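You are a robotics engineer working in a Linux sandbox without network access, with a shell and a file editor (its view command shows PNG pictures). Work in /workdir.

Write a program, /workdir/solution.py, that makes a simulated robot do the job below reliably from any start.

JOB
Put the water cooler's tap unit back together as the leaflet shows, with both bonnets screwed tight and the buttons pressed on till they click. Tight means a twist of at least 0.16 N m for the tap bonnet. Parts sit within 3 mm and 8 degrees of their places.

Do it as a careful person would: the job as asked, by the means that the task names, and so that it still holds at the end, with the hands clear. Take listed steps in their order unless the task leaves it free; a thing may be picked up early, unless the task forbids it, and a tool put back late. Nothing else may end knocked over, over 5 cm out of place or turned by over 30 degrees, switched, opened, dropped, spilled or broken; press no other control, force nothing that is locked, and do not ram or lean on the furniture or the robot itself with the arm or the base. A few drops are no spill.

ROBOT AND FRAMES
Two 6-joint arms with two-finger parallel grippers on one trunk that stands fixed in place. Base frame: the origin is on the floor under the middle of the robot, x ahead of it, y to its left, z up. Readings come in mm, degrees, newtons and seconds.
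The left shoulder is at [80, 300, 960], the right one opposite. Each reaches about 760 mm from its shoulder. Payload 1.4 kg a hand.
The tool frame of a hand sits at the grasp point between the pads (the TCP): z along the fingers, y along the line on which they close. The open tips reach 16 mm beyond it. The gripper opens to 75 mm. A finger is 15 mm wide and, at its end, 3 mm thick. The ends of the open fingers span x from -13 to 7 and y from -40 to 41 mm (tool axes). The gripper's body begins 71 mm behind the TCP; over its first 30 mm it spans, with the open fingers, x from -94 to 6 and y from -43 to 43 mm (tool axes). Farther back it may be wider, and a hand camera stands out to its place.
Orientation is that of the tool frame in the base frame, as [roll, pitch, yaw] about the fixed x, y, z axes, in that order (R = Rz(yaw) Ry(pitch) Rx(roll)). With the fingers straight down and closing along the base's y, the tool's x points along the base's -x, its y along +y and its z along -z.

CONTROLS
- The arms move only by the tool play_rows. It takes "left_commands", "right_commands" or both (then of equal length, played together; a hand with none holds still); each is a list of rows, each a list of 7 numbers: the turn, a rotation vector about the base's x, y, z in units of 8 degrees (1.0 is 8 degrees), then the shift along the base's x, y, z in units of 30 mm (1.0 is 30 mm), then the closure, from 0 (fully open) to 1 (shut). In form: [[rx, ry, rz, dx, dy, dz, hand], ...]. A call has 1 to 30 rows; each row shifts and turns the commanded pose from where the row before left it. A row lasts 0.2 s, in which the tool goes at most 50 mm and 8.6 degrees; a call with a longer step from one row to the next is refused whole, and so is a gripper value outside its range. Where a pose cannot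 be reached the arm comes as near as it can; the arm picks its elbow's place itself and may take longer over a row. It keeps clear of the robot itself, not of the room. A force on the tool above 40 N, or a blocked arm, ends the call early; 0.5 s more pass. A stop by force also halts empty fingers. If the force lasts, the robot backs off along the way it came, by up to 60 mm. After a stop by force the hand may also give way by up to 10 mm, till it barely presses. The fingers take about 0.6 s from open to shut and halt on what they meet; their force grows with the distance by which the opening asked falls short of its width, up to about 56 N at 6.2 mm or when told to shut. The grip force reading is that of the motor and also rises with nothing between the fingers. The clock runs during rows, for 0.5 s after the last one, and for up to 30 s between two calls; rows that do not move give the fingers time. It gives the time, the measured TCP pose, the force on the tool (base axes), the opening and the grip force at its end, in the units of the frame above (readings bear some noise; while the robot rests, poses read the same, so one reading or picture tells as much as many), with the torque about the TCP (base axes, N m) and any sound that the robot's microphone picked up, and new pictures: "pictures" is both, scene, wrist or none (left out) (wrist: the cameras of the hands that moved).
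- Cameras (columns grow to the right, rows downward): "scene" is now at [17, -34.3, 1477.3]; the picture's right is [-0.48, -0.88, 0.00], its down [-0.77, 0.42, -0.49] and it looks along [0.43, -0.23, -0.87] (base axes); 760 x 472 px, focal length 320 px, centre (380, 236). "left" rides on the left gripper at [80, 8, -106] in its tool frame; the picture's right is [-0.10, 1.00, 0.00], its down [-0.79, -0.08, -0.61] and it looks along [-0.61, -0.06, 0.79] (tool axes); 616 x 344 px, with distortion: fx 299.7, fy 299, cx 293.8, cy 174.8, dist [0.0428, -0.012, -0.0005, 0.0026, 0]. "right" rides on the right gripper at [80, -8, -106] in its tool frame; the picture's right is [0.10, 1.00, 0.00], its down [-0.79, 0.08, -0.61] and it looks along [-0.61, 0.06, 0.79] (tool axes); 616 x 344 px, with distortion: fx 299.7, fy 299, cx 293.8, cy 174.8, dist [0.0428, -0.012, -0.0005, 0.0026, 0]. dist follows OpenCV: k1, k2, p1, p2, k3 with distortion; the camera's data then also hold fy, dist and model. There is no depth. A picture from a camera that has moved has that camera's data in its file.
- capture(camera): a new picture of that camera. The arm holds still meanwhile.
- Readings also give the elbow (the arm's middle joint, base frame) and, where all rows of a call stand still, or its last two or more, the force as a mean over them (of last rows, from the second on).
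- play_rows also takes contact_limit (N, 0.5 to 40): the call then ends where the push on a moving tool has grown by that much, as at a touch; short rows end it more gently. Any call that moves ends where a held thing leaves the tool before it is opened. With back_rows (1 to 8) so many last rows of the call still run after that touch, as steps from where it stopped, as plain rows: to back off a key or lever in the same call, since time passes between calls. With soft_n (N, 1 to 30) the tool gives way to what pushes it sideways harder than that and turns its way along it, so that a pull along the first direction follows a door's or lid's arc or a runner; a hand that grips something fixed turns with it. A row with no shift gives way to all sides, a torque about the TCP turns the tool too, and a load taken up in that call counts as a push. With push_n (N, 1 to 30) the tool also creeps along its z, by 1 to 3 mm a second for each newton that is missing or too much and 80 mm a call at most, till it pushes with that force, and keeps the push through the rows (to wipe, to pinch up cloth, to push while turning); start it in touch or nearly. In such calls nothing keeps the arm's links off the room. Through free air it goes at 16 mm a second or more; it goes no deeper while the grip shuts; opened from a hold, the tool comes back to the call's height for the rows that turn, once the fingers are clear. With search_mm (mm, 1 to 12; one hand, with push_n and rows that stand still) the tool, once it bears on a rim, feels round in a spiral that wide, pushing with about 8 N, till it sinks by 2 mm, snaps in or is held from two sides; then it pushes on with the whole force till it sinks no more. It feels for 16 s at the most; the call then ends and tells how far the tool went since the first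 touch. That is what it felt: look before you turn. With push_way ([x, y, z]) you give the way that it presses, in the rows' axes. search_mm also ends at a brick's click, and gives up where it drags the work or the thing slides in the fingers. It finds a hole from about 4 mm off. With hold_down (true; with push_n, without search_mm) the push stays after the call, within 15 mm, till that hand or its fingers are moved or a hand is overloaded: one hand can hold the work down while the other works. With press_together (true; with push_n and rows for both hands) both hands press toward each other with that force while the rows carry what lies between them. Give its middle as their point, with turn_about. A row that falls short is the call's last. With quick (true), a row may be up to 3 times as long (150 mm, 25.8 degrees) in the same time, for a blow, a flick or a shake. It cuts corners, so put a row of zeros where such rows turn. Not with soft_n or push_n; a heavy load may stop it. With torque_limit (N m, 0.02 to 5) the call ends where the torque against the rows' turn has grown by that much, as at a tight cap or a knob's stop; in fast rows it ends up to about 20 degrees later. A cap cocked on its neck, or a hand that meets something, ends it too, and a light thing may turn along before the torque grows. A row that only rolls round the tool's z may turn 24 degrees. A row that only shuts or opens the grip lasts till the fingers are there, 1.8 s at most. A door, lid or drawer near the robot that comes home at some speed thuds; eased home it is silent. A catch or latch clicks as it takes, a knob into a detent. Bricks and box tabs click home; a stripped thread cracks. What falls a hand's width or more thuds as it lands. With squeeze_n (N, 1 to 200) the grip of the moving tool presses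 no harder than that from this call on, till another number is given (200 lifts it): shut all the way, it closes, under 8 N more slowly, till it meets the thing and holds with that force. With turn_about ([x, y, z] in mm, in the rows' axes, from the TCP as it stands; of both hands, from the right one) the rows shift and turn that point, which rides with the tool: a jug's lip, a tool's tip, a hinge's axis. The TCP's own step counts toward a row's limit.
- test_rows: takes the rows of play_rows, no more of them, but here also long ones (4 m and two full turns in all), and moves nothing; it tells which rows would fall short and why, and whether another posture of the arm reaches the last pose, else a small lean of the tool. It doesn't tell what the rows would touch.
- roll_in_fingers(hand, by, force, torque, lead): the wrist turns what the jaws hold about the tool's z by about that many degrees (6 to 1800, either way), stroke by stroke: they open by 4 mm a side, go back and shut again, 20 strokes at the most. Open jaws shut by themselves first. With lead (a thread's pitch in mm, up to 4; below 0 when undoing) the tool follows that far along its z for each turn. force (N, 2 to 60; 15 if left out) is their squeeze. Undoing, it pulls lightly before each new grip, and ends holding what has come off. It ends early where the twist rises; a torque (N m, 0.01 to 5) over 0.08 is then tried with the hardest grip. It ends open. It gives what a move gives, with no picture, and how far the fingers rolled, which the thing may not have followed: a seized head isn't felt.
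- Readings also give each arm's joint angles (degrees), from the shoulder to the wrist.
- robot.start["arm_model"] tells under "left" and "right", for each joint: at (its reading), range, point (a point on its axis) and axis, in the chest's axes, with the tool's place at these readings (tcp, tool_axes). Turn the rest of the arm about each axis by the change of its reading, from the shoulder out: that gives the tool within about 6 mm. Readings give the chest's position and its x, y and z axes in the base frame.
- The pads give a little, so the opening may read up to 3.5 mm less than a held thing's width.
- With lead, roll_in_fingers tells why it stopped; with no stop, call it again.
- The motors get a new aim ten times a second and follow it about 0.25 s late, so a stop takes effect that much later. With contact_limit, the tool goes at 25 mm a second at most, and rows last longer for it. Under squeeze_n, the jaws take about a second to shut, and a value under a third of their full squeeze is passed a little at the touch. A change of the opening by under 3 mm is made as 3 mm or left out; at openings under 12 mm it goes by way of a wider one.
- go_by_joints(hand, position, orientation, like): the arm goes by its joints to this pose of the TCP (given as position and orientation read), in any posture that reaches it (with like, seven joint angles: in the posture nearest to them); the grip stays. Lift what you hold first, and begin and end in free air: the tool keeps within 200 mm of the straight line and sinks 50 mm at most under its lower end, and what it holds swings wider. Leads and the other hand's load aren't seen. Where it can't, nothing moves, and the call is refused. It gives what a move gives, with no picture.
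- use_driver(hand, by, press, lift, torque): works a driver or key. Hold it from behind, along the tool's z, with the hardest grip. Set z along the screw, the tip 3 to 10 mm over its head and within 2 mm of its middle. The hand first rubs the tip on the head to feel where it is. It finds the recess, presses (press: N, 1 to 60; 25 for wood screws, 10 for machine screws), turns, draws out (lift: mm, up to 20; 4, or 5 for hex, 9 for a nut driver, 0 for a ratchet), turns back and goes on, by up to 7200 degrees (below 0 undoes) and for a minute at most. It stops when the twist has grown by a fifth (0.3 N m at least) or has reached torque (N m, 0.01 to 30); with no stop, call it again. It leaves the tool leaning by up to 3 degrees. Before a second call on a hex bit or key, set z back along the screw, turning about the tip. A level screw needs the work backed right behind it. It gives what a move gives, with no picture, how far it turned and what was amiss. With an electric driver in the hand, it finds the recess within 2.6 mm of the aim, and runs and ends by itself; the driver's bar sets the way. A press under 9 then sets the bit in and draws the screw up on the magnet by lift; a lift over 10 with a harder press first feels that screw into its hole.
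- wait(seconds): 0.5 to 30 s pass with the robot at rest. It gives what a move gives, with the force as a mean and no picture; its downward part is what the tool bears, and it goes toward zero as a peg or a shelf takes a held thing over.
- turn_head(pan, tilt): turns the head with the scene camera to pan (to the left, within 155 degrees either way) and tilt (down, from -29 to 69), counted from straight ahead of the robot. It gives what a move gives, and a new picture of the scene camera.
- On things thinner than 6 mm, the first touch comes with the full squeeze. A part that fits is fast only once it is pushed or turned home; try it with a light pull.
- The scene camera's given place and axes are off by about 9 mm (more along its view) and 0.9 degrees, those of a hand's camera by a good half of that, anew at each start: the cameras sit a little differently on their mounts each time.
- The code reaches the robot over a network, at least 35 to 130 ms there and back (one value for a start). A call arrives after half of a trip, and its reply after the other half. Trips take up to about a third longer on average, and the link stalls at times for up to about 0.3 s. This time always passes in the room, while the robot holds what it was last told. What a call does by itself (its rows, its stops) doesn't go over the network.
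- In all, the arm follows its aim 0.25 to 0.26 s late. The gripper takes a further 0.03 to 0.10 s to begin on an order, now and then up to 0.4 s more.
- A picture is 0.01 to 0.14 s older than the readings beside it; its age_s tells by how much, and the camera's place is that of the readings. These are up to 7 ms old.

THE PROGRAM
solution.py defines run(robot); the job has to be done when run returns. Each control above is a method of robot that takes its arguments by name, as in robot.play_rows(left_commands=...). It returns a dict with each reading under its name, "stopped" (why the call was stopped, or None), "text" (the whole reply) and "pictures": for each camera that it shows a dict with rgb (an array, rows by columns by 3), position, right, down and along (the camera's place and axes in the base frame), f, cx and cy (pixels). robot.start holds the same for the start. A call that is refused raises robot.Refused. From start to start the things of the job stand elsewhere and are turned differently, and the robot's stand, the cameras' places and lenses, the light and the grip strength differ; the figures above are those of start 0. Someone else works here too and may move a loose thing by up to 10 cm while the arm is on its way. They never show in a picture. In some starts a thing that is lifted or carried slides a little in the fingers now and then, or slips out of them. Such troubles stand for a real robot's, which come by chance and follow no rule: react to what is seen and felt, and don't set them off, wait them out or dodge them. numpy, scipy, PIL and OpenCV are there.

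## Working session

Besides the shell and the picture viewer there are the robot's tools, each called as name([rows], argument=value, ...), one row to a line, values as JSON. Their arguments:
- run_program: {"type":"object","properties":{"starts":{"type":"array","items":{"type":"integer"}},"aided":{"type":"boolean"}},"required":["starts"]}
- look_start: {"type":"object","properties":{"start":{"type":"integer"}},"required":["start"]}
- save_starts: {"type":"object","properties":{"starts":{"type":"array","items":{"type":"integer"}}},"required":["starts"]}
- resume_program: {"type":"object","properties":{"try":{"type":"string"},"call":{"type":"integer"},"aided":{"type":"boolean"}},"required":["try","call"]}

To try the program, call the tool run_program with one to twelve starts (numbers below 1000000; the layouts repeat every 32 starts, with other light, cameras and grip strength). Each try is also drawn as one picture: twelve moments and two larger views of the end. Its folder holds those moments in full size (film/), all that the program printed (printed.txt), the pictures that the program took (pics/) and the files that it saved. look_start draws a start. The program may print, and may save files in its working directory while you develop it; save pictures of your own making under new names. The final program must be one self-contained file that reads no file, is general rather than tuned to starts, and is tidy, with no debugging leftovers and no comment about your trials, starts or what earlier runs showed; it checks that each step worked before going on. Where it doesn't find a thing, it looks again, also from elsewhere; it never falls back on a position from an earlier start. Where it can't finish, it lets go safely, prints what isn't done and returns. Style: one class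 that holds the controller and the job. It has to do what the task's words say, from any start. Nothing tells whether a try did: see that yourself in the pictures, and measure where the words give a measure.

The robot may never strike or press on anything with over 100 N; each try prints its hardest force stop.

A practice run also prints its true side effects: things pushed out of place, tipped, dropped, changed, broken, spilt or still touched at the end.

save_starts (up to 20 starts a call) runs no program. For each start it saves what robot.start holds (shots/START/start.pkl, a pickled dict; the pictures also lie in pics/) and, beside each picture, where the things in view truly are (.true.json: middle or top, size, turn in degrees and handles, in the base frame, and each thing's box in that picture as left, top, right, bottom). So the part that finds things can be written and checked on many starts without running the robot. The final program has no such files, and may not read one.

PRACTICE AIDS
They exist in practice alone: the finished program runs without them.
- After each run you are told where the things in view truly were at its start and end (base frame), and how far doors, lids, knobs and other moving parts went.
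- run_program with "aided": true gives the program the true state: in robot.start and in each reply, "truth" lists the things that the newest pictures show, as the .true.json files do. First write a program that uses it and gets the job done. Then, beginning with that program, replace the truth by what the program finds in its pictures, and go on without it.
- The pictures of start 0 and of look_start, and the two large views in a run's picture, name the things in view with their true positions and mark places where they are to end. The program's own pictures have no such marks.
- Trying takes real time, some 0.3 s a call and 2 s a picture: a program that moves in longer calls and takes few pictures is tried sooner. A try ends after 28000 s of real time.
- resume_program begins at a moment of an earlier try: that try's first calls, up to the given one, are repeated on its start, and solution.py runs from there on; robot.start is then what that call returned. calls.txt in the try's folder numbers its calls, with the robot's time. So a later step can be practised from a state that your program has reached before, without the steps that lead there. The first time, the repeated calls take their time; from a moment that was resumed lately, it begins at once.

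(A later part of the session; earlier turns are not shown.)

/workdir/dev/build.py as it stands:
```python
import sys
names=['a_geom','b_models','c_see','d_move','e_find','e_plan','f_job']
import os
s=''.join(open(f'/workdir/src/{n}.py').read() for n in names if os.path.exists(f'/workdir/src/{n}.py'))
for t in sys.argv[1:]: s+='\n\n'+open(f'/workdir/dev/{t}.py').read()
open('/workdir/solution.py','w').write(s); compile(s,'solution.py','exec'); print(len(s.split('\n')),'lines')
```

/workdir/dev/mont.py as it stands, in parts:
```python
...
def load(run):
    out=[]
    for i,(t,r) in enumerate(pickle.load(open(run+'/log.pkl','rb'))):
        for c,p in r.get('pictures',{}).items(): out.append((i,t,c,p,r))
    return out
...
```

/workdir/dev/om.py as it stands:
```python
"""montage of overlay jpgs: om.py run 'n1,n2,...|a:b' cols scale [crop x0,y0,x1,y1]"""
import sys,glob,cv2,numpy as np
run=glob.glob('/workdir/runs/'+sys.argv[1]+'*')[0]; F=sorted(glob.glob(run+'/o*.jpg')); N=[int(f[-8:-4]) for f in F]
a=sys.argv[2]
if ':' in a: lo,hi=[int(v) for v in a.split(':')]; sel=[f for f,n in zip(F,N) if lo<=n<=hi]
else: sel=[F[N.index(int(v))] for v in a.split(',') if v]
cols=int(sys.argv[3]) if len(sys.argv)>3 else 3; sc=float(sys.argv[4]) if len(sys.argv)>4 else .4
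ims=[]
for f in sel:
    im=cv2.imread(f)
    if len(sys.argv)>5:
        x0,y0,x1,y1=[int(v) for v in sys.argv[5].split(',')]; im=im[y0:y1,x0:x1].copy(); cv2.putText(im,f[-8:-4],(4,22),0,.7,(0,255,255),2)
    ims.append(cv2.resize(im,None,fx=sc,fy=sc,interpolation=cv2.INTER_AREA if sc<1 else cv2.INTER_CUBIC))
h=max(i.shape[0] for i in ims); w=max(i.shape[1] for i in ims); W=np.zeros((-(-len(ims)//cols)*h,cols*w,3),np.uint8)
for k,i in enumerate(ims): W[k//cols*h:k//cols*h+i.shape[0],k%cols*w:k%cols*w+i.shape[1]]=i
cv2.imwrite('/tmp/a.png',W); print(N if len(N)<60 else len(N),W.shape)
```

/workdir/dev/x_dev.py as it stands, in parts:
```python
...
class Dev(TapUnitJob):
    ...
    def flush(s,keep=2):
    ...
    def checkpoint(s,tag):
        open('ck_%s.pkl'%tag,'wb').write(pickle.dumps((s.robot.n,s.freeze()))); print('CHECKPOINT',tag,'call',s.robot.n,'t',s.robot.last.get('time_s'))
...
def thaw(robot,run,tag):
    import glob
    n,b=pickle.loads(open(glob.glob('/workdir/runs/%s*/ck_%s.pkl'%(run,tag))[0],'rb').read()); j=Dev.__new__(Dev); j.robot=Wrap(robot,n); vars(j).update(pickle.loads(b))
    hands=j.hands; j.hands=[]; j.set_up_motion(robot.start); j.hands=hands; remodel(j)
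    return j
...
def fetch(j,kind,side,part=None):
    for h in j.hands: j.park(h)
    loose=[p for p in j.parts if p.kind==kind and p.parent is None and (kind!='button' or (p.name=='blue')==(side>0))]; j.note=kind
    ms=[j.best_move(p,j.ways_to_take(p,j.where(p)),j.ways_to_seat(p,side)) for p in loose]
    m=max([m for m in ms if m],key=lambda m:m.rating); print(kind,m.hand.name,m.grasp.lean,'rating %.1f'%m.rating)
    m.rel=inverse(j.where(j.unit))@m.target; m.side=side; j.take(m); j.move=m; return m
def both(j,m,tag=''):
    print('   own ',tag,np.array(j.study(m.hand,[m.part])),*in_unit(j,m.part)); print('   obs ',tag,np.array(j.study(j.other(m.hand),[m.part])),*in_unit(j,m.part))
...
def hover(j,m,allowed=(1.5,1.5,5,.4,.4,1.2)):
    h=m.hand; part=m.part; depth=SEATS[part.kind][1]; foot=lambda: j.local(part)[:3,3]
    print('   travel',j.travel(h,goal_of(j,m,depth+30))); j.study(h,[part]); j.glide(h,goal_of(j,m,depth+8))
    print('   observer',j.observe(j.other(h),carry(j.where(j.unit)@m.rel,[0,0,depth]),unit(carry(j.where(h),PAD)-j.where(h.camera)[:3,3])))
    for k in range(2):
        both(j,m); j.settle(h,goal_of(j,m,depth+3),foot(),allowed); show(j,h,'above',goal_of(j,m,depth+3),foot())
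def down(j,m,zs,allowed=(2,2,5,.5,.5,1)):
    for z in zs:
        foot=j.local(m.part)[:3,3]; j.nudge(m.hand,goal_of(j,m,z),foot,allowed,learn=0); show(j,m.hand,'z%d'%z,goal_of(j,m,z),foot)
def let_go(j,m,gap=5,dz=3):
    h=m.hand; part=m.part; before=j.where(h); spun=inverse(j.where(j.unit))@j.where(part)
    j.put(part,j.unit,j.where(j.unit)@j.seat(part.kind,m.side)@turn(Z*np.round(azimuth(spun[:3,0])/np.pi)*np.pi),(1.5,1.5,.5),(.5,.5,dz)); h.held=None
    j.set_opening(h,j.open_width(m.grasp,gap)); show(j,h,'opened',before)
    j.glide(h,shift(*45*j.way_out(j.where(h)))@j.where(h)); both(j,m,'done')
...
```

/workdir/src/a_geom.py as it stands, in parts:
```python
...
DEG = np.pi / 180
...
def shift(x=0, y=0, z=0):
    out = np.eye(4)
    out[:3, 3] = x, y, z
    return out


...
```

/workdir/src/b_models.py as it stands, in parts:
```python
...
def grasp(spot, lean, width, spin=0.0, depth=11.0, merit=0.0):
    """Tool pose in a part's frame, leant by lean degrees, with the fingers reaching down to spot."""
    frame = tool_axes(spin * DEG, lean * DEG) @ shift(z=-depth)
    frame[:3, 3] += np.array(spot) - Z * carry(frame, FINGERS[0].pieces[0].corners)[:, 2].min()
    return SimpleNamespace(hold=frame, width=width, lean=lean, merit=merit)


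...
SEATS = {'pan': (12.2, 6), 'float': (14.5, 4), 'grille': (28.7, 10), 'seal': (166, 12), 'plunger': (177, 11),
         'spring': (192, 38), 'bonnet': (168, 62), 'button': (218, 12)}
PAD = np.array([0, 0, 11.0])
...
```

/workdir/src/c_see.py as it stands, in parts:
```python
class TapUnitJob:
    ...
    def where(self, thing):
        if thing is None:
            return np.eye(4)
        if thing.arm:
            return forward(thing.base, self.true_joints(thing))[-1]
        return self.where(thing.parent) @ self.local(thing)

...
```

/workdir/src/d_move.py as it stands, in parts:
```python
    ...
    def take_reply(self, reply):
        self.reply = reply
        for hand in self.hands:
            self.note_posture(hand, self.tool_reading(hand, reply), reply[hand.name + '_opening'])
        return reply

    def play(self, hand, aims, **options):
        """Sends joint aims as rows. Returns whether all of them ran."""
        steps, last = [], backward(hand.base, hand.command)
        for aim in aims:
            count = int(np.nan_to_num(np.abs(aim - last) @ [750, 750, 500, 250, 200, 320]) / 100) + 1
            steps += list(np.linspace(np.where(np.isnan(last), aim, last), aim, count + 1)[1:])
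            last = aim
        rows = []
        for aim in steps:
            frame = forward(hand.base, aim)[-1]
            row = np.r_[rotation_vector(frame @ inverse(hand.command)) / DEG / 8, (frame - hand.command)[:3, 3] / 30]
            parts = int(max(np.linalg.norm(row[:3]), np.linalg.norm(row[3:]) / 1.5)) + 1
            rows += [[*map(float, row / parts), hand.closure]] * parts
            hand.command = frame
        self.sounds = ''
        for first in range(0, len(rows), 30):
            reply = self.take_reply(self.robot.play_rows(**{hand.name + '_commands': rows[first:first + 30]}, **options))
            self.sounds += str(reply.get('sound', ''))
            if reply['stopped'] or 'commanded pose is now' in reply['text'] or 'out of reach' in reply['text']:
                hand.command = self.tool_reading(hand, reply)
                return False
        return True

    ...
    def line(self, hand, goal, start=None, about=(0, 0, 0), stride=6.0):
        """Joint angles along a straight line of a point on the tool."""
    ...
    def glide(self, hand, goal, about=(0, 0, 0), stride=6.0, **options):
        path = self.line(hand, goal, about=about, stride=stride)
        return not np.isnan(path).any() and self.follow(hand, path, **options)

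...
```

View /tmp/a.png

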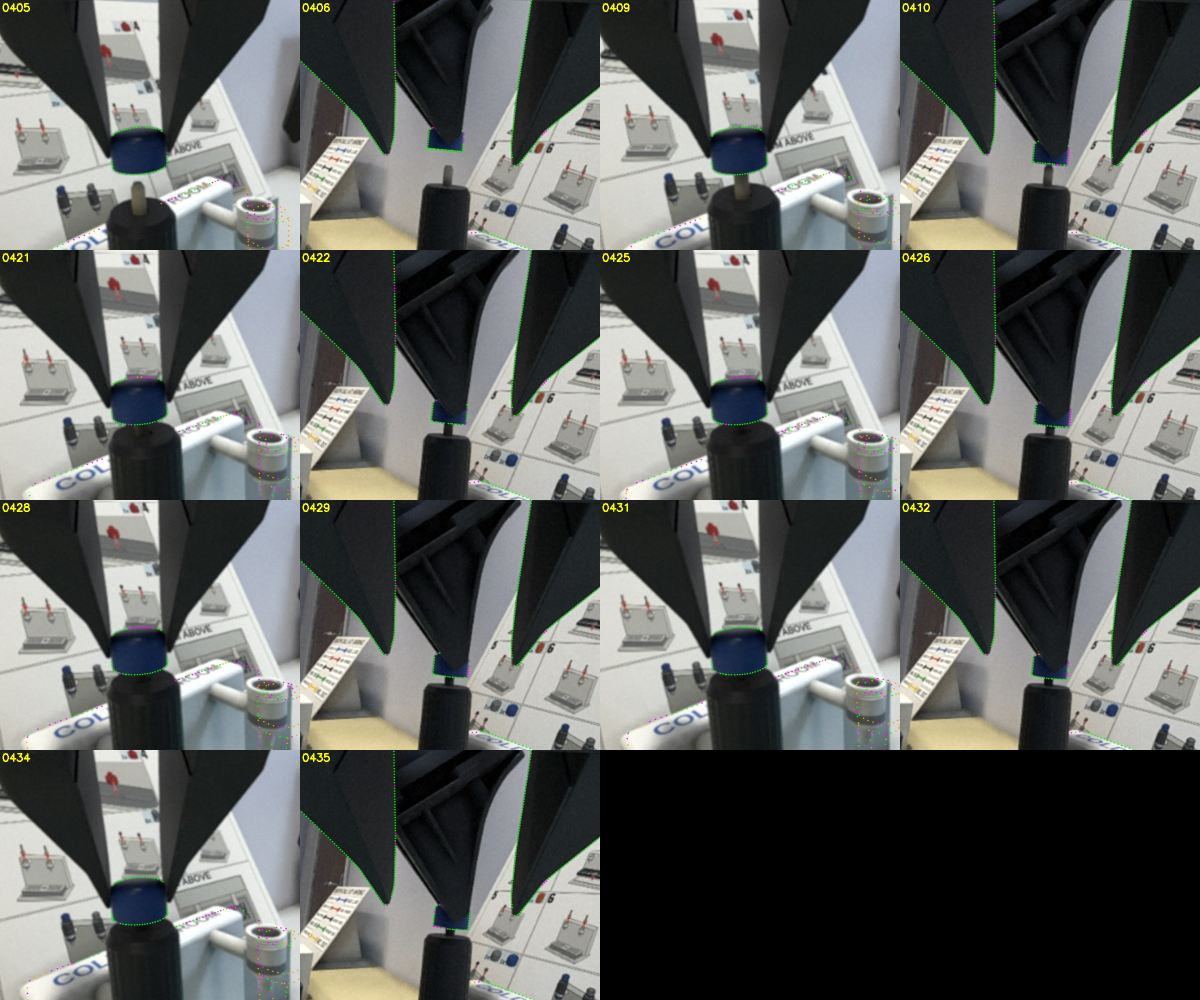

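```bash
cd /workdir
sed -i "s/'bonnet': (168, 62), 'button': (218, 12)/'bonnet': (169, 62), 'button': (221.3, 9)/" src/b_models.py
sed -i "s/reply.get('sound', '')/reply.get('heard', '')/" src/d_move.py
cat > dev/x_e1.py <<'EOF'
KEEP=True
def tr(j,name):
    j.robot.capture(camera='scene'); print('   TRUTH',[(t['name'],t['centre'],t['yaw'],t.get('tilt'),t['foot_top_z']) for t in j.robot.truth if name in t['name'] or t['name']=='cooler tap unit'])
def run(robot):
    j=thaw(robot,'011','setup'); j.take_reply({**j.robot.wait(seconds=.5)})
    try:
      for kind in ('pan','float','grille'):
        m=fetch(j,kind,0); j.checkpoint(kind+'took'); h=m.hand; print('   rel',m.rel[:3,3],m.rel[:2,2]/DEG,'hold',m.grasp.hold[:3,3])
        hover(j,m,(1,1,.5,.5,.5,1.2)); j.checkpoint(kind+'above')
        d=SEATS[kind][1]
        down(j,m,[d,d/2],(2,2,.5,.5,.5,1)); both(j,m)
        down(j,m,[0,-2],(2,2,.5,.5,.5,1)); both(j,m); tr(j,kind)
        j.checkpoint(kind+'on')
        let_go(j,m,gap=4); tr(j,kind)
        j.checkpoint(kind)
    except Exception: traceback.print_exc(file=sys.stdout)
    j.flush(0)
EOF
python3 dev/build.py x_dev x_e1
```

```text
1226 lines
```

resume_program(try="011_start8", call=18, aided=true)

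```text
start 8: the program ran to its end; ended at 304 s after 161 calls; force stops 1, the hardest at 40 N; side effects: ct base is still touched; picture: runs/018_start8/film.png
truly, at the start (base frame, mm): tap seal middle [574.0, 257.0, 751.0], turned -32.0 degrees; tap plunger middle [389.0, 208.0, 766.0], turned -66.0 degrees; tap spring middle [399.0, 27.0, 748.0], turned 65.0 degrees; tap seal middle [337.0, -266.0, 751.0], turned -172.0 degrees; tap plunger middle [397.0, -194.0, 766.0], turned -122.0 degrees; tap spring middle [435.0, 110.0, 748.0], turned 180.0 degrees; drip pan middle [301.0, 89.0, 752.0], turned -91.0 degrees; drip float middle [402.0, -333.0, 752.0], turned 91.0 degrees; drip grille middle [335.0, -125.0, 755.0], turned -90.0 degrees; tap bonnet middle [348.0, 306.0, 757.0], turned -101.0 degrees; blue tap button middle [501.0, 251.0, 748.0], turned 72.0 degrees; tap bonnet middle [480.0, -240.0, 757.0], turned -137.0 degrees; grey tap button middle [408.0, -121.0, 748.0], turned 159.0 degrees; cooler tap unit middle [510.0, -20.0, 829.0], turned -90.0 degrees; yellow plug middle [339.0, 477.0, 745.0], turned -90.0 degrees; tap unit leaflet middle [690.0, -16.0, 973.0], turned -90.0 degrees
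truly, at the end (base frame, mm): tap plunger middle [389.0, 208.0, 766.0], turned -66.0 degrees; tap spring middle [387.0, 23.0, 748.0], turned 63.0 degrees; tap seal middle [337.0, -266.0, 751.0], turned -172.0 degrees; tap plunger middle [347.0, -239.0, 747.0], turned 84.0 degrees; tap spring middle [435.0, 110.0, 748.0], turned 180.0 degrees; drip pan middle [453.0, -198.0, 779.0], turned -143.0 degrees; drip float middle [454.0, -199.0, 783.0], turned 1.0 degrees; drip grille middle [514.0, -1.0, 745.0], turned 89.0 degrees; tap bonnet middle [348.0, 306.0, 757.0], turned -101.0 degrees; blue tap button middle [501.0, 251.0, 748.0], turned 72.0 degrees; grey tap button middle [408.0, -121.0, 748.0], turned 159.0 degrees; cooler tap unit middle [471.0, -222.0, 839.0], turned -143.0 degrees; tap unit leaflet middle [691.0, -16.0, 973.0], turned -90.0 degrees; cup tube middle [358.0, -515.0, 805.0], turned -90.0 degrees
above [ 4.91 -5.99 -0.16 24.18 10.62  2.97] F [-5.9  4.  23.1] T [-4.34  1.69  0.08] op 57.4 56.1
   own   [1.] in unit [-27.74  -9.3   47.31] axis [-12.02   4.72] yaw -178.6 sd [0.28 0.37 0.29 1.65 1.22 1.3 ]
   obs   [0.37] in unit [-27.74  -9.31  47.31] axis [-12.02   4.72] yaw -178.6 sd [0.28 0.37 0.29 1.65 1.22 1.3 ]
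    above [ 0.42 -7.62  2.66 20.52 -0.26 -5.17] F [-7.3  8.4 33.7] T [-5.79  2.77 -0.62] op 57.4 56.7
CHECKPOINT grilleabove call 165 t 292.0
      #166 the right wrist leant on something, up to 9 N | stopped in row 5 (right hand): the force on the tool passed its limit at 40 N (the readings are from after the stop); the commanded pose is now the measured one
    z10 [ 1.91 -8.22  1.93 22.75  1.34  8.41] F [ 0.1  0.6 -2. ] T [-0.1  -0.04 -0.01] op 57.4 56.8
      #167 the right wrist leant on something, up to 9 N
    z5 [-2.62 -0.44  1.28 -8.28 -6.08 -0.75] F [-2.7  2.5  2.2] T [-0.25 -0.25 -0.34] op 57.4 56.8
   own   [1.] in unit [ 5.03  7.67 42.96] axis [-17.53  -2.17] yaw 178.0 sd [0.32 0.38 0.3  1.64 1.3  1.58]
   obs   [0.92] in unit [ 5.16  9.56 45.98] axis [-17.72  -2.83] yaw 178.1 sd [0.14 0.31 0.27 1.48 0.99 0.93]
      #170 the right wrist leant on something, up to 16 N
    z0 [ -5.32   3.21  -0.06 -15.95 -13.27 -17.37] F [-1.4  3.5 -0.4] T [-0.09 -0.16 -0.25] op 57.4 57.0
      #171 the right wrist leant on something, up to 20 N
    z-2 [ -6.86   5.33  -1.64 -17.94 -16.88 -25.45] F [-2.6  3.9  2.8] T [-0.43 -0.26 -0.14] op 57.4 56.3
   own   [0.97] in unit [14.75 17.86 60.5 ] axis [-22.63  -7.  ] yaw 179.0 sd [0.22 0.34 0.27 1.5  1.11 1.26]
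   obs   [0.7] in unit [15.48 16.9  59.56] axis [-22.63  -6.72] yaw 178.9 sd [0.16 0.33 0.2  1.05 0.91 0.9 ]
   TRUTH [('drip grille', [508.0, -1.0, 806.0], 92.0, 24, [781.0, 830.0]), ('cooler tap unit', [478.0, -206.0, 834.0], -145.0, 7, [738.0, 930.0])]
CHECKPOINT grilleon call 174 t 299.0
      #175 the right wrist leant on something, up to 20 N
    opened [-0.23 -0.75 -0.16  0.87 -0.63 -0.39] F [-0.8  4.8  0.6] T [-0.06 -0.08  0.03] op 66.3 0.1
      #176 the right wrist leant on something, up to 26 N
   own  done [0.35] in unit [ 0.   0.  28.7] axis [0. 0.] yaw 180.0 sd [1.5 1.5 0.5 0.5 0.5 3. ]
   obs  done [0.65] in unit [-0.    0.   26.17] axis [ 3.3  -4.27] yaw -179.9 sd [0.18 0.42 0.5  0.5  0.5  1.05]
   TRUTH [('drip grille', [514.0, -1.0, 745.0], 89.0, 0, [740.0, 749.0]), ('cooler tap unit', [471.0, -222.0, 839.0], -143.0, 12, [738.0, 940.0])]
CHECKPOINT grille call 179 t 303.3
```

```bash
cd /workdir; cat runs/018*/printed.txt | head -90 | cut -c1-210
```

```text
pan right 20 rating 18.4
   seen [0.8814814814814815]
   seen [0.8140703517587939]
   seen [0.7468879668049793]
   miss [-1.18 -0.18  0.02 -0.41  0.52  0.86]
   grip 2.2 57.1
   held [0.8162393162393162] 2.2 [-0.24  1.86 -0.01] [-0.6  -0.   -1.51]
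CHECKPOINT pantook call 36 t 79.9
   rel [-1.42  0.   21.16] [-17.71  -0.  ] hold [-27.8   64.24  29.1 ]
   travel True
   observer True
   own   [0.61] in unit [-2.22  0.05 33.84] axis [-17.39   0.08] yaw 0.2 sd [0.13 0.29 0.11 0.15 0.28 0.15]
   obs   [0.42] in unit [-2.23  0.06 33.85] axis [-17.4    0.09] yaw 0.1 sd [0.13 0.29 0.11 0.15 0.28 0.15]
    above [-0.18 -0.18  0.32 -0.29 -0.39 -0.57] F [ 1.3  1.  -0.4] T [0.04 0.04 0.  ] op 2.2 56.9
   own   [0.6] in unit [ 0.31  1.32 31.28] axis [-17.68   0.07] yaw -0.4 sd [0.12 0.26 0.1  0.14 0.29 0.27]
   obs   [0.28] in unit [ 0.31  1.32 31.28] axis [-17.68   0.07] yaw -0.4 sd [0.12 0.26 0.1  0.14 0.29 0.27]
    above [ 0.54 -0.33 -0.06  0.15 -0.07 -0.51] F [ 0.4  0.  -1. ] T [ 0.06  0.05 -0.06] op 2.2 56.9
CHECKPOINT panabove call 52 t 100.7
    z6 [ 0.53 -0.33 -0.06 -0.15 -0.55 -0.13] F [-0.9 -0.5  0.3] T [0.07 0.03 0.  ] op 2.2 57.1
    z3 [ 0.63 -0.32 -0.36 -0.67 -0.5  -1.05] F [ 0.3  0.5 -0.2] T [0.06 0.05 0.  ] op 2.2 56.9
   own   [0.54] in unit [ 1.11  0.9  26.16] axis [-17.57   0.64] yaw 0.4 sd [0.12 0.24 0.1  0.13 0.29 0.31]
   obs   [0.4] in unit [ 1.11  0.9  26.16] axis [-17.56   0.64] yaw 0.4 sd [0.12 0.24 0.1  0.13 0.29 0.31]
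    z0 [ 0.74 -0.83  0.29  0.61  0.01  1.46] F [-0.9 -1.5 -0.5] T [0.07 0.   0.02] op 2.2 57.1
    z-2 [ 0.7  -0.55 -0.   -1.02 -0.8  -1.86] F [-1.  -0.9 -0.8] T [ 0.04  0.01 -0.03] op 2.2 57.3
   own   [0.67] in unit [ 0.98  2.23 21.83] axis [-17.32   0.74] yaw 0.2 sd [0.11 0.23 0.09 0.12 0.27 0.28]
   obs   [0.45] in unit [ 0.95  2.16 21.85] axis [-17.28   0.72] yaw 0.2 sd [0.1  0.22 0.08 0.11 0.18 0.22]
   TRUTH [('drip pan', [491.0, -19.0, 773.0], -90.0, 17, [753.0, 793.0]), ('cooler tap unit', [510.0, -20.0, 829.0], -90.0, 0, [740.0, 918.0])]
CHECKPOINT panon call 61 t 104.4
    opened [-0.02  0.06 -0.2   0.28  2.22  0.16] F [ 0.3  0.2 -0.6] T [ 0.01  0.   -0.03] op 10.2 0.1
   own  done [0.5] in unit [-0.33  0.38 11.47] axis [0.86 0.04] yaw 0.7 sd [0.84 0.38 0.25 0.28 0.41 0.95]
   obs  done [0.59] in unit [-0.31  0.48 11.62] axis [0.73 0.19] yaw 0.7 sd [0.16 0.29 0.16 0.21 0.21 0.25]
   TRUTH [('drip pan', [492.0, -19.0, 764.0], -90.0, 0, [752.0, 776.0]), ('cooler tap unit', [510.0, -20.0, 829.0], -90.0, 0, [740.0, 918.0])]
CHECKPOINT pan call 66 t 108.3
float right 53 rating 17.2
   seen [0.9761904761904762]
   seen [0.6458333333333334]
   seen [0.8476190476190476]
   miss [-0.26  1.49  0.01  0.39  0.71  0.18]
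   grip 8.4 38.1
   held [0.7875] 8.4 [ 0.09  1.   -0.05] [-1.18  0.05  1.4 ]
CHECKPOINT floattook call 83 t 147.5
   rel [-0.06  0.   15.65] [-5.99  0.  ] hold [-8.78  0.   29.1 ]
   travel True
   observer True
   own   [0.88] in unit [-1.15  0.79 27.48] axis [-5.84 -0.22] yaw -10.2 sd [0.35 0.48 0.69 0.52 0.17 0.09]
   obs   [0.34] in unit [-1.15  0.79 27.48] axis [-5.84 -0.22] yaw -10.2 sd [0.35 0.48 0.69 0.52 0.17 0.09]
    above [ 0.8   0.28 -0.11  0.07 -0.29  0.78] F [-0.6 -0.9 -0.1] T [ 0.   -0.05  0.03] op 8.4 38.6
   own   [0] in unit [-0.9  -0.44 21.93] axis [-6.22  0.82] yaw -9.9 sd [0.35 0.48 0.69 0.53 0.18 0.08]
   obs   [0.39] in unit [-0.9  -0.43 21.93] axis [-6.22  0.82] yaw -9.9 sd [0.35 0.48 0.69 0.53 0.18 0.08]
    above [0.49 0.06 0.1  0.08 0.55 1.09] F [0.  0.2 0.5] T [ 0.   -0.03  0.01] op 8.4 37.8
CHECKPOINT floatabove call 105 t 183.0
    z4 [-0.54  1.02  0.13 -3.05 -2.6  -4.15] F [ 0.  -0.5  0.3] T [-0.05 -0.01  0.02] op 8.4 37.5
    z2 [-0.05  0.65  0.08 -1.36 -1.48 -3.94] F [ 0.3 -0.7  0.9] T [ 0.02 -0.03 -0.03] op 8.4 37.8
   own   [0.75] in unit [ 0.66  1.81 22.58] axis [-6.62 -0.01] yaw -10.1 sd [0.35 0.47 0.69 0.51 0.17 0.08]
   obs   [0.44] in unit [ 0.66  1.81 22.58] axis [-6.62 -0.01] yaw -10.1 sd [0.35 0.47 0.69 0.51 0.17 0.08]
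    z0 [ 0.17  1.19 -0.55 -2.91 -2.89 -4.95] F [-0.8  0.6  0.3] T [-0.01 -0.01  0.  ] op 8.4 38.0
    z-2 [-0.17  1.2  -0.25 -3.27 -2.4  -6.13] F [-1.1 -0.7  2.2] T [-0.06  0.03  0.  ] op 8.4 37.9
   own   [0] in unit [ 2.58  2.72 20.77] axis [-7.31 -0.08] yaw -9.8 sd [0.35 0.47 0.69 0.51 0.17 0.08]
   obs   [0.26] in unit [ 2.58  2.72 20.77] axis [-7.31 -0.08] yaw -9.8 sd [0.35 0.47 0.69 0.51 0.17 0.08]
   TRUTH [('drip float', [496.0, -17.0, 773.0], 63.0, 7, [759.0, 787.0]), ('cooler tap unit', [510.0, -20.0, 829.0], -90.0, 0, [740.0, 918.0])]
CHECKPOINT floaton call 114 t 187.3
    opened [-0.09  0.02 -0.05 -0.32 -0.56  0.27] F [-0.1 -0.9  1.2] T [ 0.   -0.03  0.02] op 17.4 0.1
   own  done [0.42] in unit [ 0.   0.  14.5] axis [0. 0.] yaw 0.0 sd [1.5 1.5 0.5 0.5 0.5 3. ]
   obs  done [0.41] in unit [ 0.   0.  14.5] axis [0. 0.] yaw 0.0 sd [1.5 1.5 0.5 0.5 0.5 3. ]
   TRUTH [('drip float', [493.0, -19.0, 770.0], 60.0, 18, [754.0, 787.0]), ('cooler tap unit', [510.0, -20.0, 829.0], -90.0, 0, [740.0, 918.0])]
CHECKPOINT float call 119 t 191.3
grille right -20 rating 14.7
   seen [1.0]
   seen [1.0]
   seen [1.0]
   miss [-0.09  0.11 -0.42  0.22 -0.21 -0.9 ]
   grip 57.4 57.1
   held [1.0] 57.4 [-0.6   0.39  0.83] [2.38 0.12 1.09]
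CHECKPOINT grilletook call 140 t 237.1
   rel [-1.42  0.   37.69] [-17.71  -0.  ] hold [ 0.   76.76 17.91]
   travel False
   observer True
   own   [1.] in unit [-38.94   1.82  55.51] axis [-14.75   3.33] yaw -174.4 sd [0.36 0.44 0.3  1.68 1.33 1.51]
   obs   [0.86] in unit [-39.73   4.68  58.98] axis [-14.61   2.25] yaw -174.4 sd [0.15 0.33 0.28 1.55 0.94 0.86]
    above [ 4.91 -5.99 -0.16 24.18 10.62  2.97] F [-5.9  4.  23.1] T [-4.34  1.69  0.08] op 57.4 56.1
   own   [1.] in unit [-27.74  -9.3   47.31] axis [-12.02   4.72] yaw -178.6 sd [0.28 0.37 0.29 1.65 1.22 1.3 ]
   obs   [0.37] in unit [-27.74  -9.31  47.31] axis [-12.02   4.72] yaw -178.6 sd [0.28 0.37 0.29 1.65 1.22 1.3 ]
    above [ 0.42 -7.62  2.66 20.52 -0.26 -5.17] F [-7.3  8.4 33.7] T [-5.79  2.77 -0.62] op 57.4 56.7
CHECKPOINT grilleabove call 165 t 292.0
      #166 the right wrist leant on something, up to 9 N | stopped in row 5 (right hand): the force on the tool passed its limit at 40 N (the readings are from after the stop); the commanded pose is now the mea
    z10 [ 1.91 -8.22  1.93 22.75  1.34  8.41] F [ 0.1  0.6 -2. ] T [-0.1  -0.04 -0.01] op 57.4 56.8
      #167 the right wrist leant on something, up to 9 N
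    z5 [-2.62 -0.44  1.28 -8.28 -6.08 -0.75] F [-2.7  2.5  2.2] T [-0.25 -0.25 -0.34] op 57.4 56.8
   own   [1.] in unit [ 5.03  7.67 42.96] axis [-17.53  -2.17] yaw 178.0 sd [0.32 0.38 0.3  1.64 1.3  1.58]
   obs   [0.92] in unit [ 5.16  9.56 45.98] axis [-17.72  -2.83] yaw 178.1 sd [0.14 0.31 0.27 1.48 0.99 0.93]
```

View /workdir/runs/018_start8/film.png

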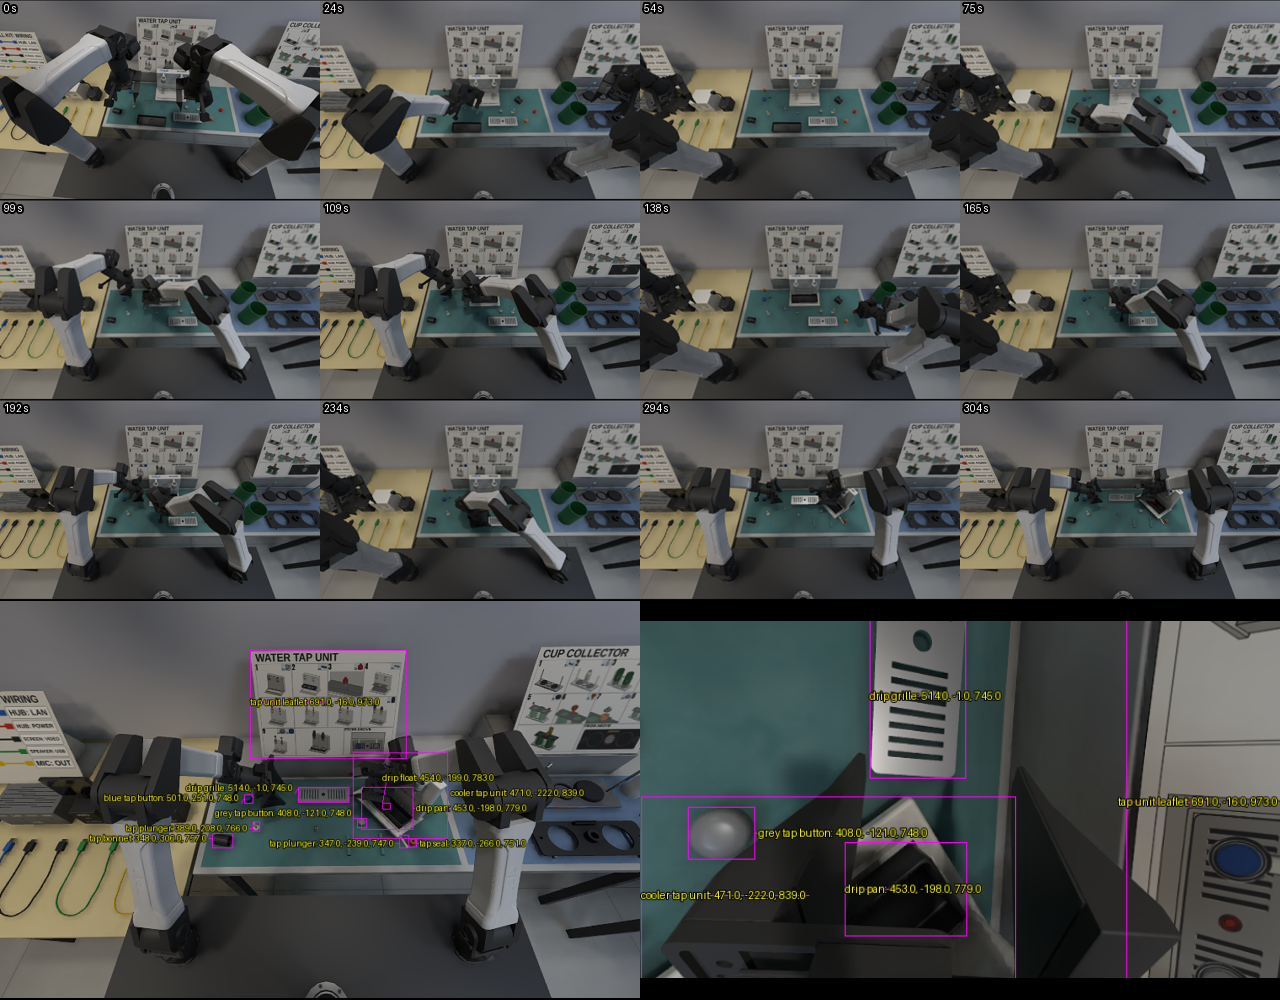

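```bash
cd /workdir; cat dev/x_settle.py | head -30; sed -n 95,115p runs/018*/calls.txt | cut -c1-100; python3 - <<'EOF'
import pickle,glob,sys
sys.path.insert(0,'dev')
from lib import *
L=pickle.load(open(glob.glob('/workdir/runs/018*/log.pkl')[0],'rb'))
for n,k,a,r in L:
    if 92<=n<=114 and k=='play_rows': print(n,r['time_s'],r['right_joint angles'],r['right_position'],r['right_force'])
print(L[80][3]['text'])
EOF
```

```text
import pickle,time
np.set_printoptions(precision=2,suppress=True,linewidth=200)
def run(robot):
    j=TapUnitJob(); j.robot=robot; j.set_up_beliefs(robot.start); j.set_up_motion(robot.start)
    T={t['name']:t for t in robot.start['truth']}; g=T['drip grille']['centre']; O=shift(g[0]+175-16.5,g[1]+105,740)
    j.unit=j.add_thing('unit',UNIT,None,O,[0,0,1*DEG,1,1,0,0]); j.mat=j.add_thing('mat',MAT,None,O,[0,0,.1*DEG,1,1,0,0])
    rng=np.random.default_rng(0); t0=time.time()
    for h in j.hands:
        print(j.travel(h,pose(tool_axes(h.side*40*DEG,10*DEG),[280,h.side*480,1040])))
    for h in j.hands:
        for k in range(10):
            p=carry(O,[-40,h.side*52,250]) if k%2 else carry(O,[-120,h.side*200,120]); p=p+rng.uniform(-15,15,3)
            G=pose(tool_axes(azimuth(p-h.base),(50 if k%2 else 35)*DEG),p)
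            if not j.travel(h,G): print('no way'); continue
            print(h.name,k,'arrive',j.miss(h,G,(0,0,10))*[57,57,57,1,1,1])
            for dz,al in((-10,(1,1,1.5,.7,.7,1.5)),(-18,(1.5,1.5,2,.4,.4,1)),(-24,(2,2,2,.4,.4,1))):
                G2=shift(z=dz)@G; out=[]
                for i in range(6):
                    j.nudge(h,G2,(0,0,10),al); m=j.miss(h,G2,(0,0,10))*[57,57,57,1,1,1]; out.append(m[3:])
                    if np.abs(m/al).max()<1: break
                print('     ',dz,len(out),*out,m[:3])
            print('      sag',h.sag/DEG,'fr',h.friction/DEG)
        j.travel(h,pose(tool_axes(h.side*40*DEG,10*DEG),[280,h.side*480,1040]))
    print('real',time.time()-t0)
95 176.4 s play_rows
96 177.2 s play_rows
97 177.9 s play_rows
98 178.7 s play_rows
99 178.8 s capture
100 179.0 s capture
101 180.0 s play_rows
102 180.7 s play_rows
103 181.5 s play_rows
104 182.3 s play_rows
105 183.0 s play_rows
106 183.8 s play_rows
107 184.8 s play_rows
108 184.8 s capture
109 185.1 s capture
110 186.3 s play_rows
111 187.3 s play_rows
112 187.4 s capture
113 187.6 s capture
114 187.8 s capture
115 189.0 s play_rows
93 174.9 [45.6, 43.9, 0.0, 107.6, -17.4, 136.0, 38.1] [480.9, -14.0, 793.2] [0.1, 0.5, 0.0]
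94 175.7 [45.7, 43.8, 0.0, 107.6, -17.3, 135.5, 38.1] [479.8, -11.9, 793.2] [0.1, 0.1, -0.1]
95 176.4 [45.8, 43.9, 0.0, 107.6, -17.7, 135.5, 37.8] [480.0, -10.8, 793.4] [0.1, 0.1, 0.2]
96 177.2 [45.8, 43.9, 0.0, 107.6, -17.6, 135.7, 38.2] [480.2, -11.0, 793.7] [0.2, -0.5, -0.7]
97 177.9 [45.8, 43.9, 0.0, 107.6, -17.5, 135.7, 37.8] [479.7, -11.8, 793.3] [0.5, 0.1, 0.3]
98 178.7 [45.8, 43.8, 0.0, 107.6, -17.8, 135.7, 37.4] [480.4, -11.2, 794.1] [-0.6, -0.9, -0.1]
101 180.0 [45.8, 43.9, 0.0, 107.6, -17.8, 135.7, 37.6] [480.4, -11.1, 794.1] [0.7, 0.6, -0.6]
102 180.7 [45.8, 43.8, 0.0, 107.6, -18.0, 135.7, 37.7] [481.0, -10.6, 794.9] [-1.2, 0.2, -0.3]
103 181.5 [45.8, 43.9, 0.0, 107.6, -17.6, 135.7, 37.7] [480.1, -11.5, 793.9] [0.1, 0.4, -0.3]
104 182.3 [45.8, 43.9, 0.0, 107.6, -18.0, 135.6, 37.9] [480.9, -10.5, 794.3] [0.5, 0.6, 0.5]
105 183.0 [45.7, 43.7, 0.0, 107.6, -17.5, 135.6, 37.8] [480.4, -11.7, 794.3] [0.0, 0.2, 0.5]
106 183.8 [45.7, 43.8, 0.0, 107.7, -19.0, 135.6, 38.0] [483.0, -9.1, 796.4] [0.0, -0.5, 0.3]
107 184.8 [45.8, 44.0, 0.0, 107.7, -18.5, 135.6, 37.9] [481.5, -10.0, 794.2] [0.3, -0.7, 0.9]
110 186.3 [45.8, 44.5, 0.0, 107.9, -20.2, 135.6, 36.9] [482.7, -9.1, 792.7] [-0.8, 0.6, 0.3]
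111 187.3 [45.7, 44.6, 0.0, 108.0, -20.4, 135.7, 37.3] [483.1, -9.7, 791.9] [-1.1, -0.7, 2.2]
taken
```

```bash
cd /workdir; cat > dev/x_e1.py <<'EOF'
KEEP=False
def run(robot):
    j=thaw(robot,'018','floatabove'); j.take_reply({**j.robot.wait(seconds=.5)}); m=j.move; h=m.hand
    t0=time.time()
    j.glide(h,shift(-50,0,30)@j.where(h)); rng=np.random.default_rng(0); home=h.joints.copy(); out=[]
    print(h.sag/DEG,h.friction/DEG)
    for mode,n in (('tri',70),('step',50),('ramp',40)):
      for k in range(n):
        q=h.joints.copy(); centre=q+h.sag
        sign=np.where(rng.random(6)<1/(1+np.exp((q-home)/(.7*DEG))),1,-1)
        A=sign*rng.uniform(.2,1,6)*np.array([1.,2.0,1.6,1.4,1.4,1.4])*DEG*(1.3 if mode=='tri' else .9)
        j.play(h,[centre]); q1=h.joints.copy()
        if mode=='tri': j.play(h,[centre+A,centre])
        elif mode=='step': j.play(h,[centre+A])
        else: j.play(h,[centre+A*s for s in np.linspace(.2,1,6)])
        out.append((mode,(q-home)/DEG,(q1-q)/DEG,A/DEG,(h.joints-q1)/DEG))
    pickle.dump(out,open('pulse.pkl','wb')); print(time.time()-t0)
EOF
python3 dev/build.py x_dev x_e1
```

```text
1226 lines
```

resume_program(try="018_start8", call=105)

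```text
start 8: the program ran to its end; ended at 489 s after 322 calls; force stops 0; side effects: ct float is still touched; picture: runs/019_start8/film.png
truly, at the start (base frame, mm): tap seal middle [574.0, 257.0, 751.0], turned -32.0 degrees; tap plunger middle [389.0, 208.0, 766.0], turned -66.0 degrees; tap spring middle [399.0, 27.0, 748.0], turned 65.0 degrees; tap seal middle [337.0, -266.0, 751.0], turned -172.0 degrees; tap plunger middle [397.0, -194.0, 766.0], turned -122.0 degrees; tap spring middle [435.0, 110.0, 748.0], turned 180.0 degrees; drip pan middle [301.0, 89.0, 752.0], turned -91.0 degrees; drip float middle [402.0, -333.0, 752.0], turned 91.0 degrees; drip grille middle [335.0, -125.0, 755.0], turned -90.0 degrees; tap bonnet middle [348.0, 306.0, 757.0], turned -101.0 degrees; blue tap button middle [501.0, 251.0, 748.0], turned 72.0 degrees; tap bonnet middle [480.0, -240.0, 757.0], turned -137.0 degrees; grey tap button middle [408.0, -121.0, 748.0], turned 159.0 degrees; cooler tap unit middle [510.0, -20.0, 829.0], turned -90.0 degrees; yellow plug middle [339.0, 477.0, 745.0], turned -90.0 degrees; tap unit leaflet middle [690.0, -16.0, 973.0], turned -90.0 degrees
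truly, at the end (base frame, mm): tap seal middle [574.0, 257.0, 751.0], turned -32.0 degrees; tap plunger middle [389.0, 208.0, 766.0], turned -66.0 degrees; drip pan middle [492.0, -19.0, 764.0], turned -90.0 degrees; drip float middle [443.0, -22.0, 805.0], turned 64.0 degrees; drip grille middle [335.0, -125.0, 755.0], turned -90.0 degrees; tap bonnet middle [348.0, 306.0, 757.0], turned -101.0 degrees; blue tap button middle [501.0, 251.0, 748.0], turned 72.0 degrees; tap bonnet middle [480.0, -240.0, 757.0], turned -137.0 degrees; cooler tap unit middle [510.0, -20.0, 829.0], turned -90.0 degrees; tap unit leaflet middle [690.0, -16.0, 973.0], turned -90.0 degrees; yellow plug middle [339.0, 477.0, 745.0], turned -90.0 degrees
[-0.02  0.   -0.13 -0.55 -0.11 -0.29] [0.13 0.7  0.52 0.29 0.3  0.39]
113.89156031608582
```

```bash
cd /workdir; cat > /tmp/p.py <<'EOF'
import pickle,glob,numpy as np,cv2,sys
O=pickle.load(open(sorted(glob.glob('/workdir/runs/*/pulse.pkl'))[-1],'rb'))
im=np.full((800,1500,3),255,np.uint8)
for k in range(6):
    x0,y0=k%3*500,k//3*400
    f=lambda a,d:(int(x0+250+a*95),int(y0+200-d*130))
    for g in np.arange(-2.5,2.6,.5): cv2.line(im,f(g,-1.5),f(g,1.5),(225,225,225) if g else (0,0,0)); 
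    for g in np.arange(-1.5,1.6,.5): cv2.line(im,f(-2.5,g),f(2.5,g),(225,225,225) if g else (0,0,0))
    for mode,q,pre,A,d in O: cv2.circle(im,f(A[k]-pre[k],d[k]),3,{'tri':(0,0,255),'step':(255,0,0),'ramp':(0,160,0)}[mode],-1)
    cv2.putText(im,'j%d'%(k+1),(x0+10,y0+20),0,.6,(0,0,0))
cv2.imwrite('/tmp/a.png',im); print(np.std([o[2] for o in O],0))
EOF
rm -f /tmp/a.png; python3 /tmp/p.py
```

```text
[0.08987395 0.06331761 0.10001278 0.25687119 0.0837097  0.08527467]
```

View /tmp/a.png

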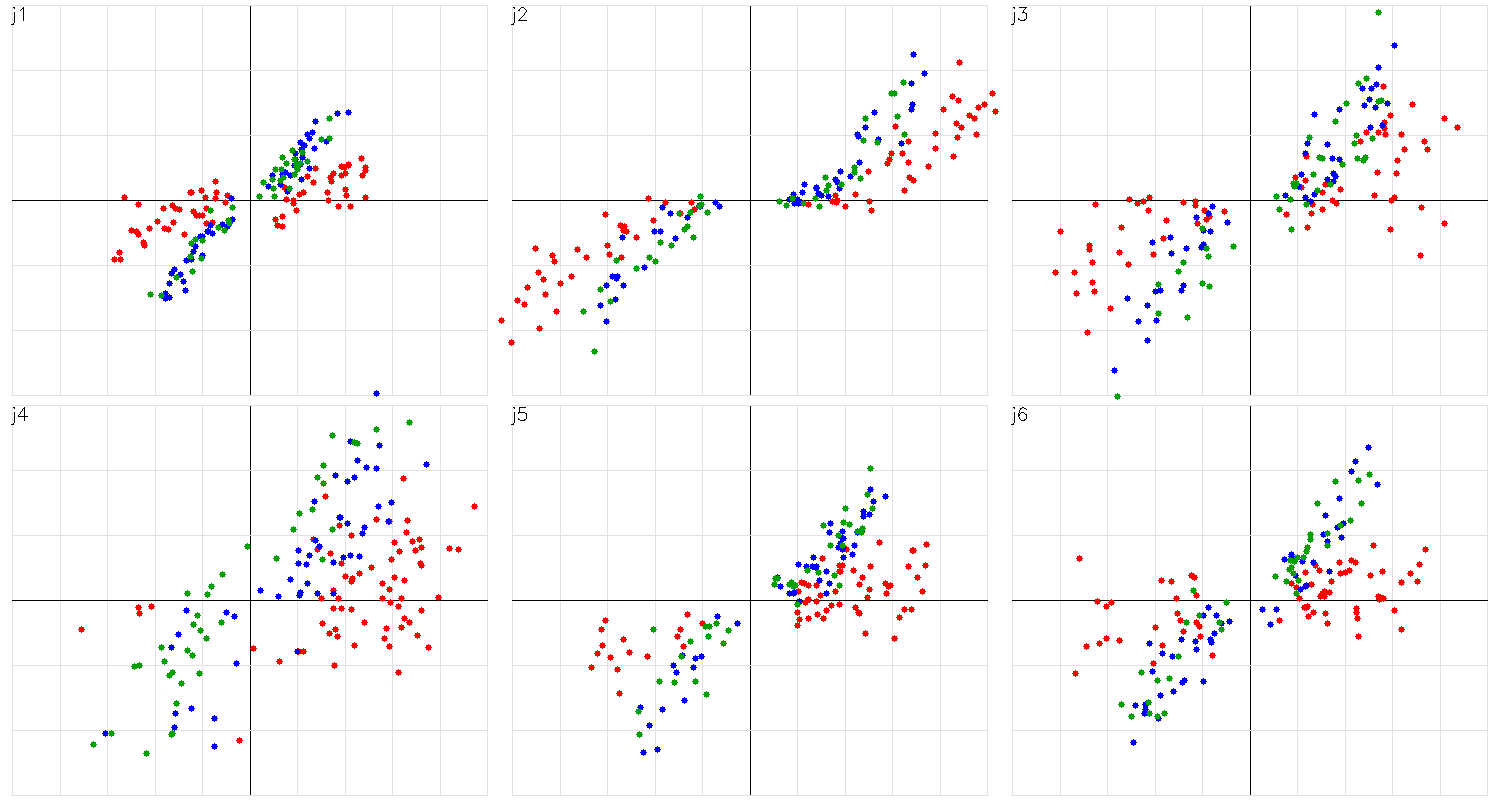

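```bash
cd /workdir; rm -f /tmp/a.png; python3 dev/om.py 018 40:120 4 0.42 200,60,1100,688
```

```text
[23, 25, 28, 36, 38, 41, 42, 46, 47, 55, 56, 59, 60, 64, 65, 73, 75, 78, 83, 87, 91, 92, 99, 100, 108, 109, 112, 113, 117, 118, 127, 129, 132, 140, 141, 146, 147, 156, 157, 168, 169, 172, 173, 177, 178] (1848, 1512, 3)
```

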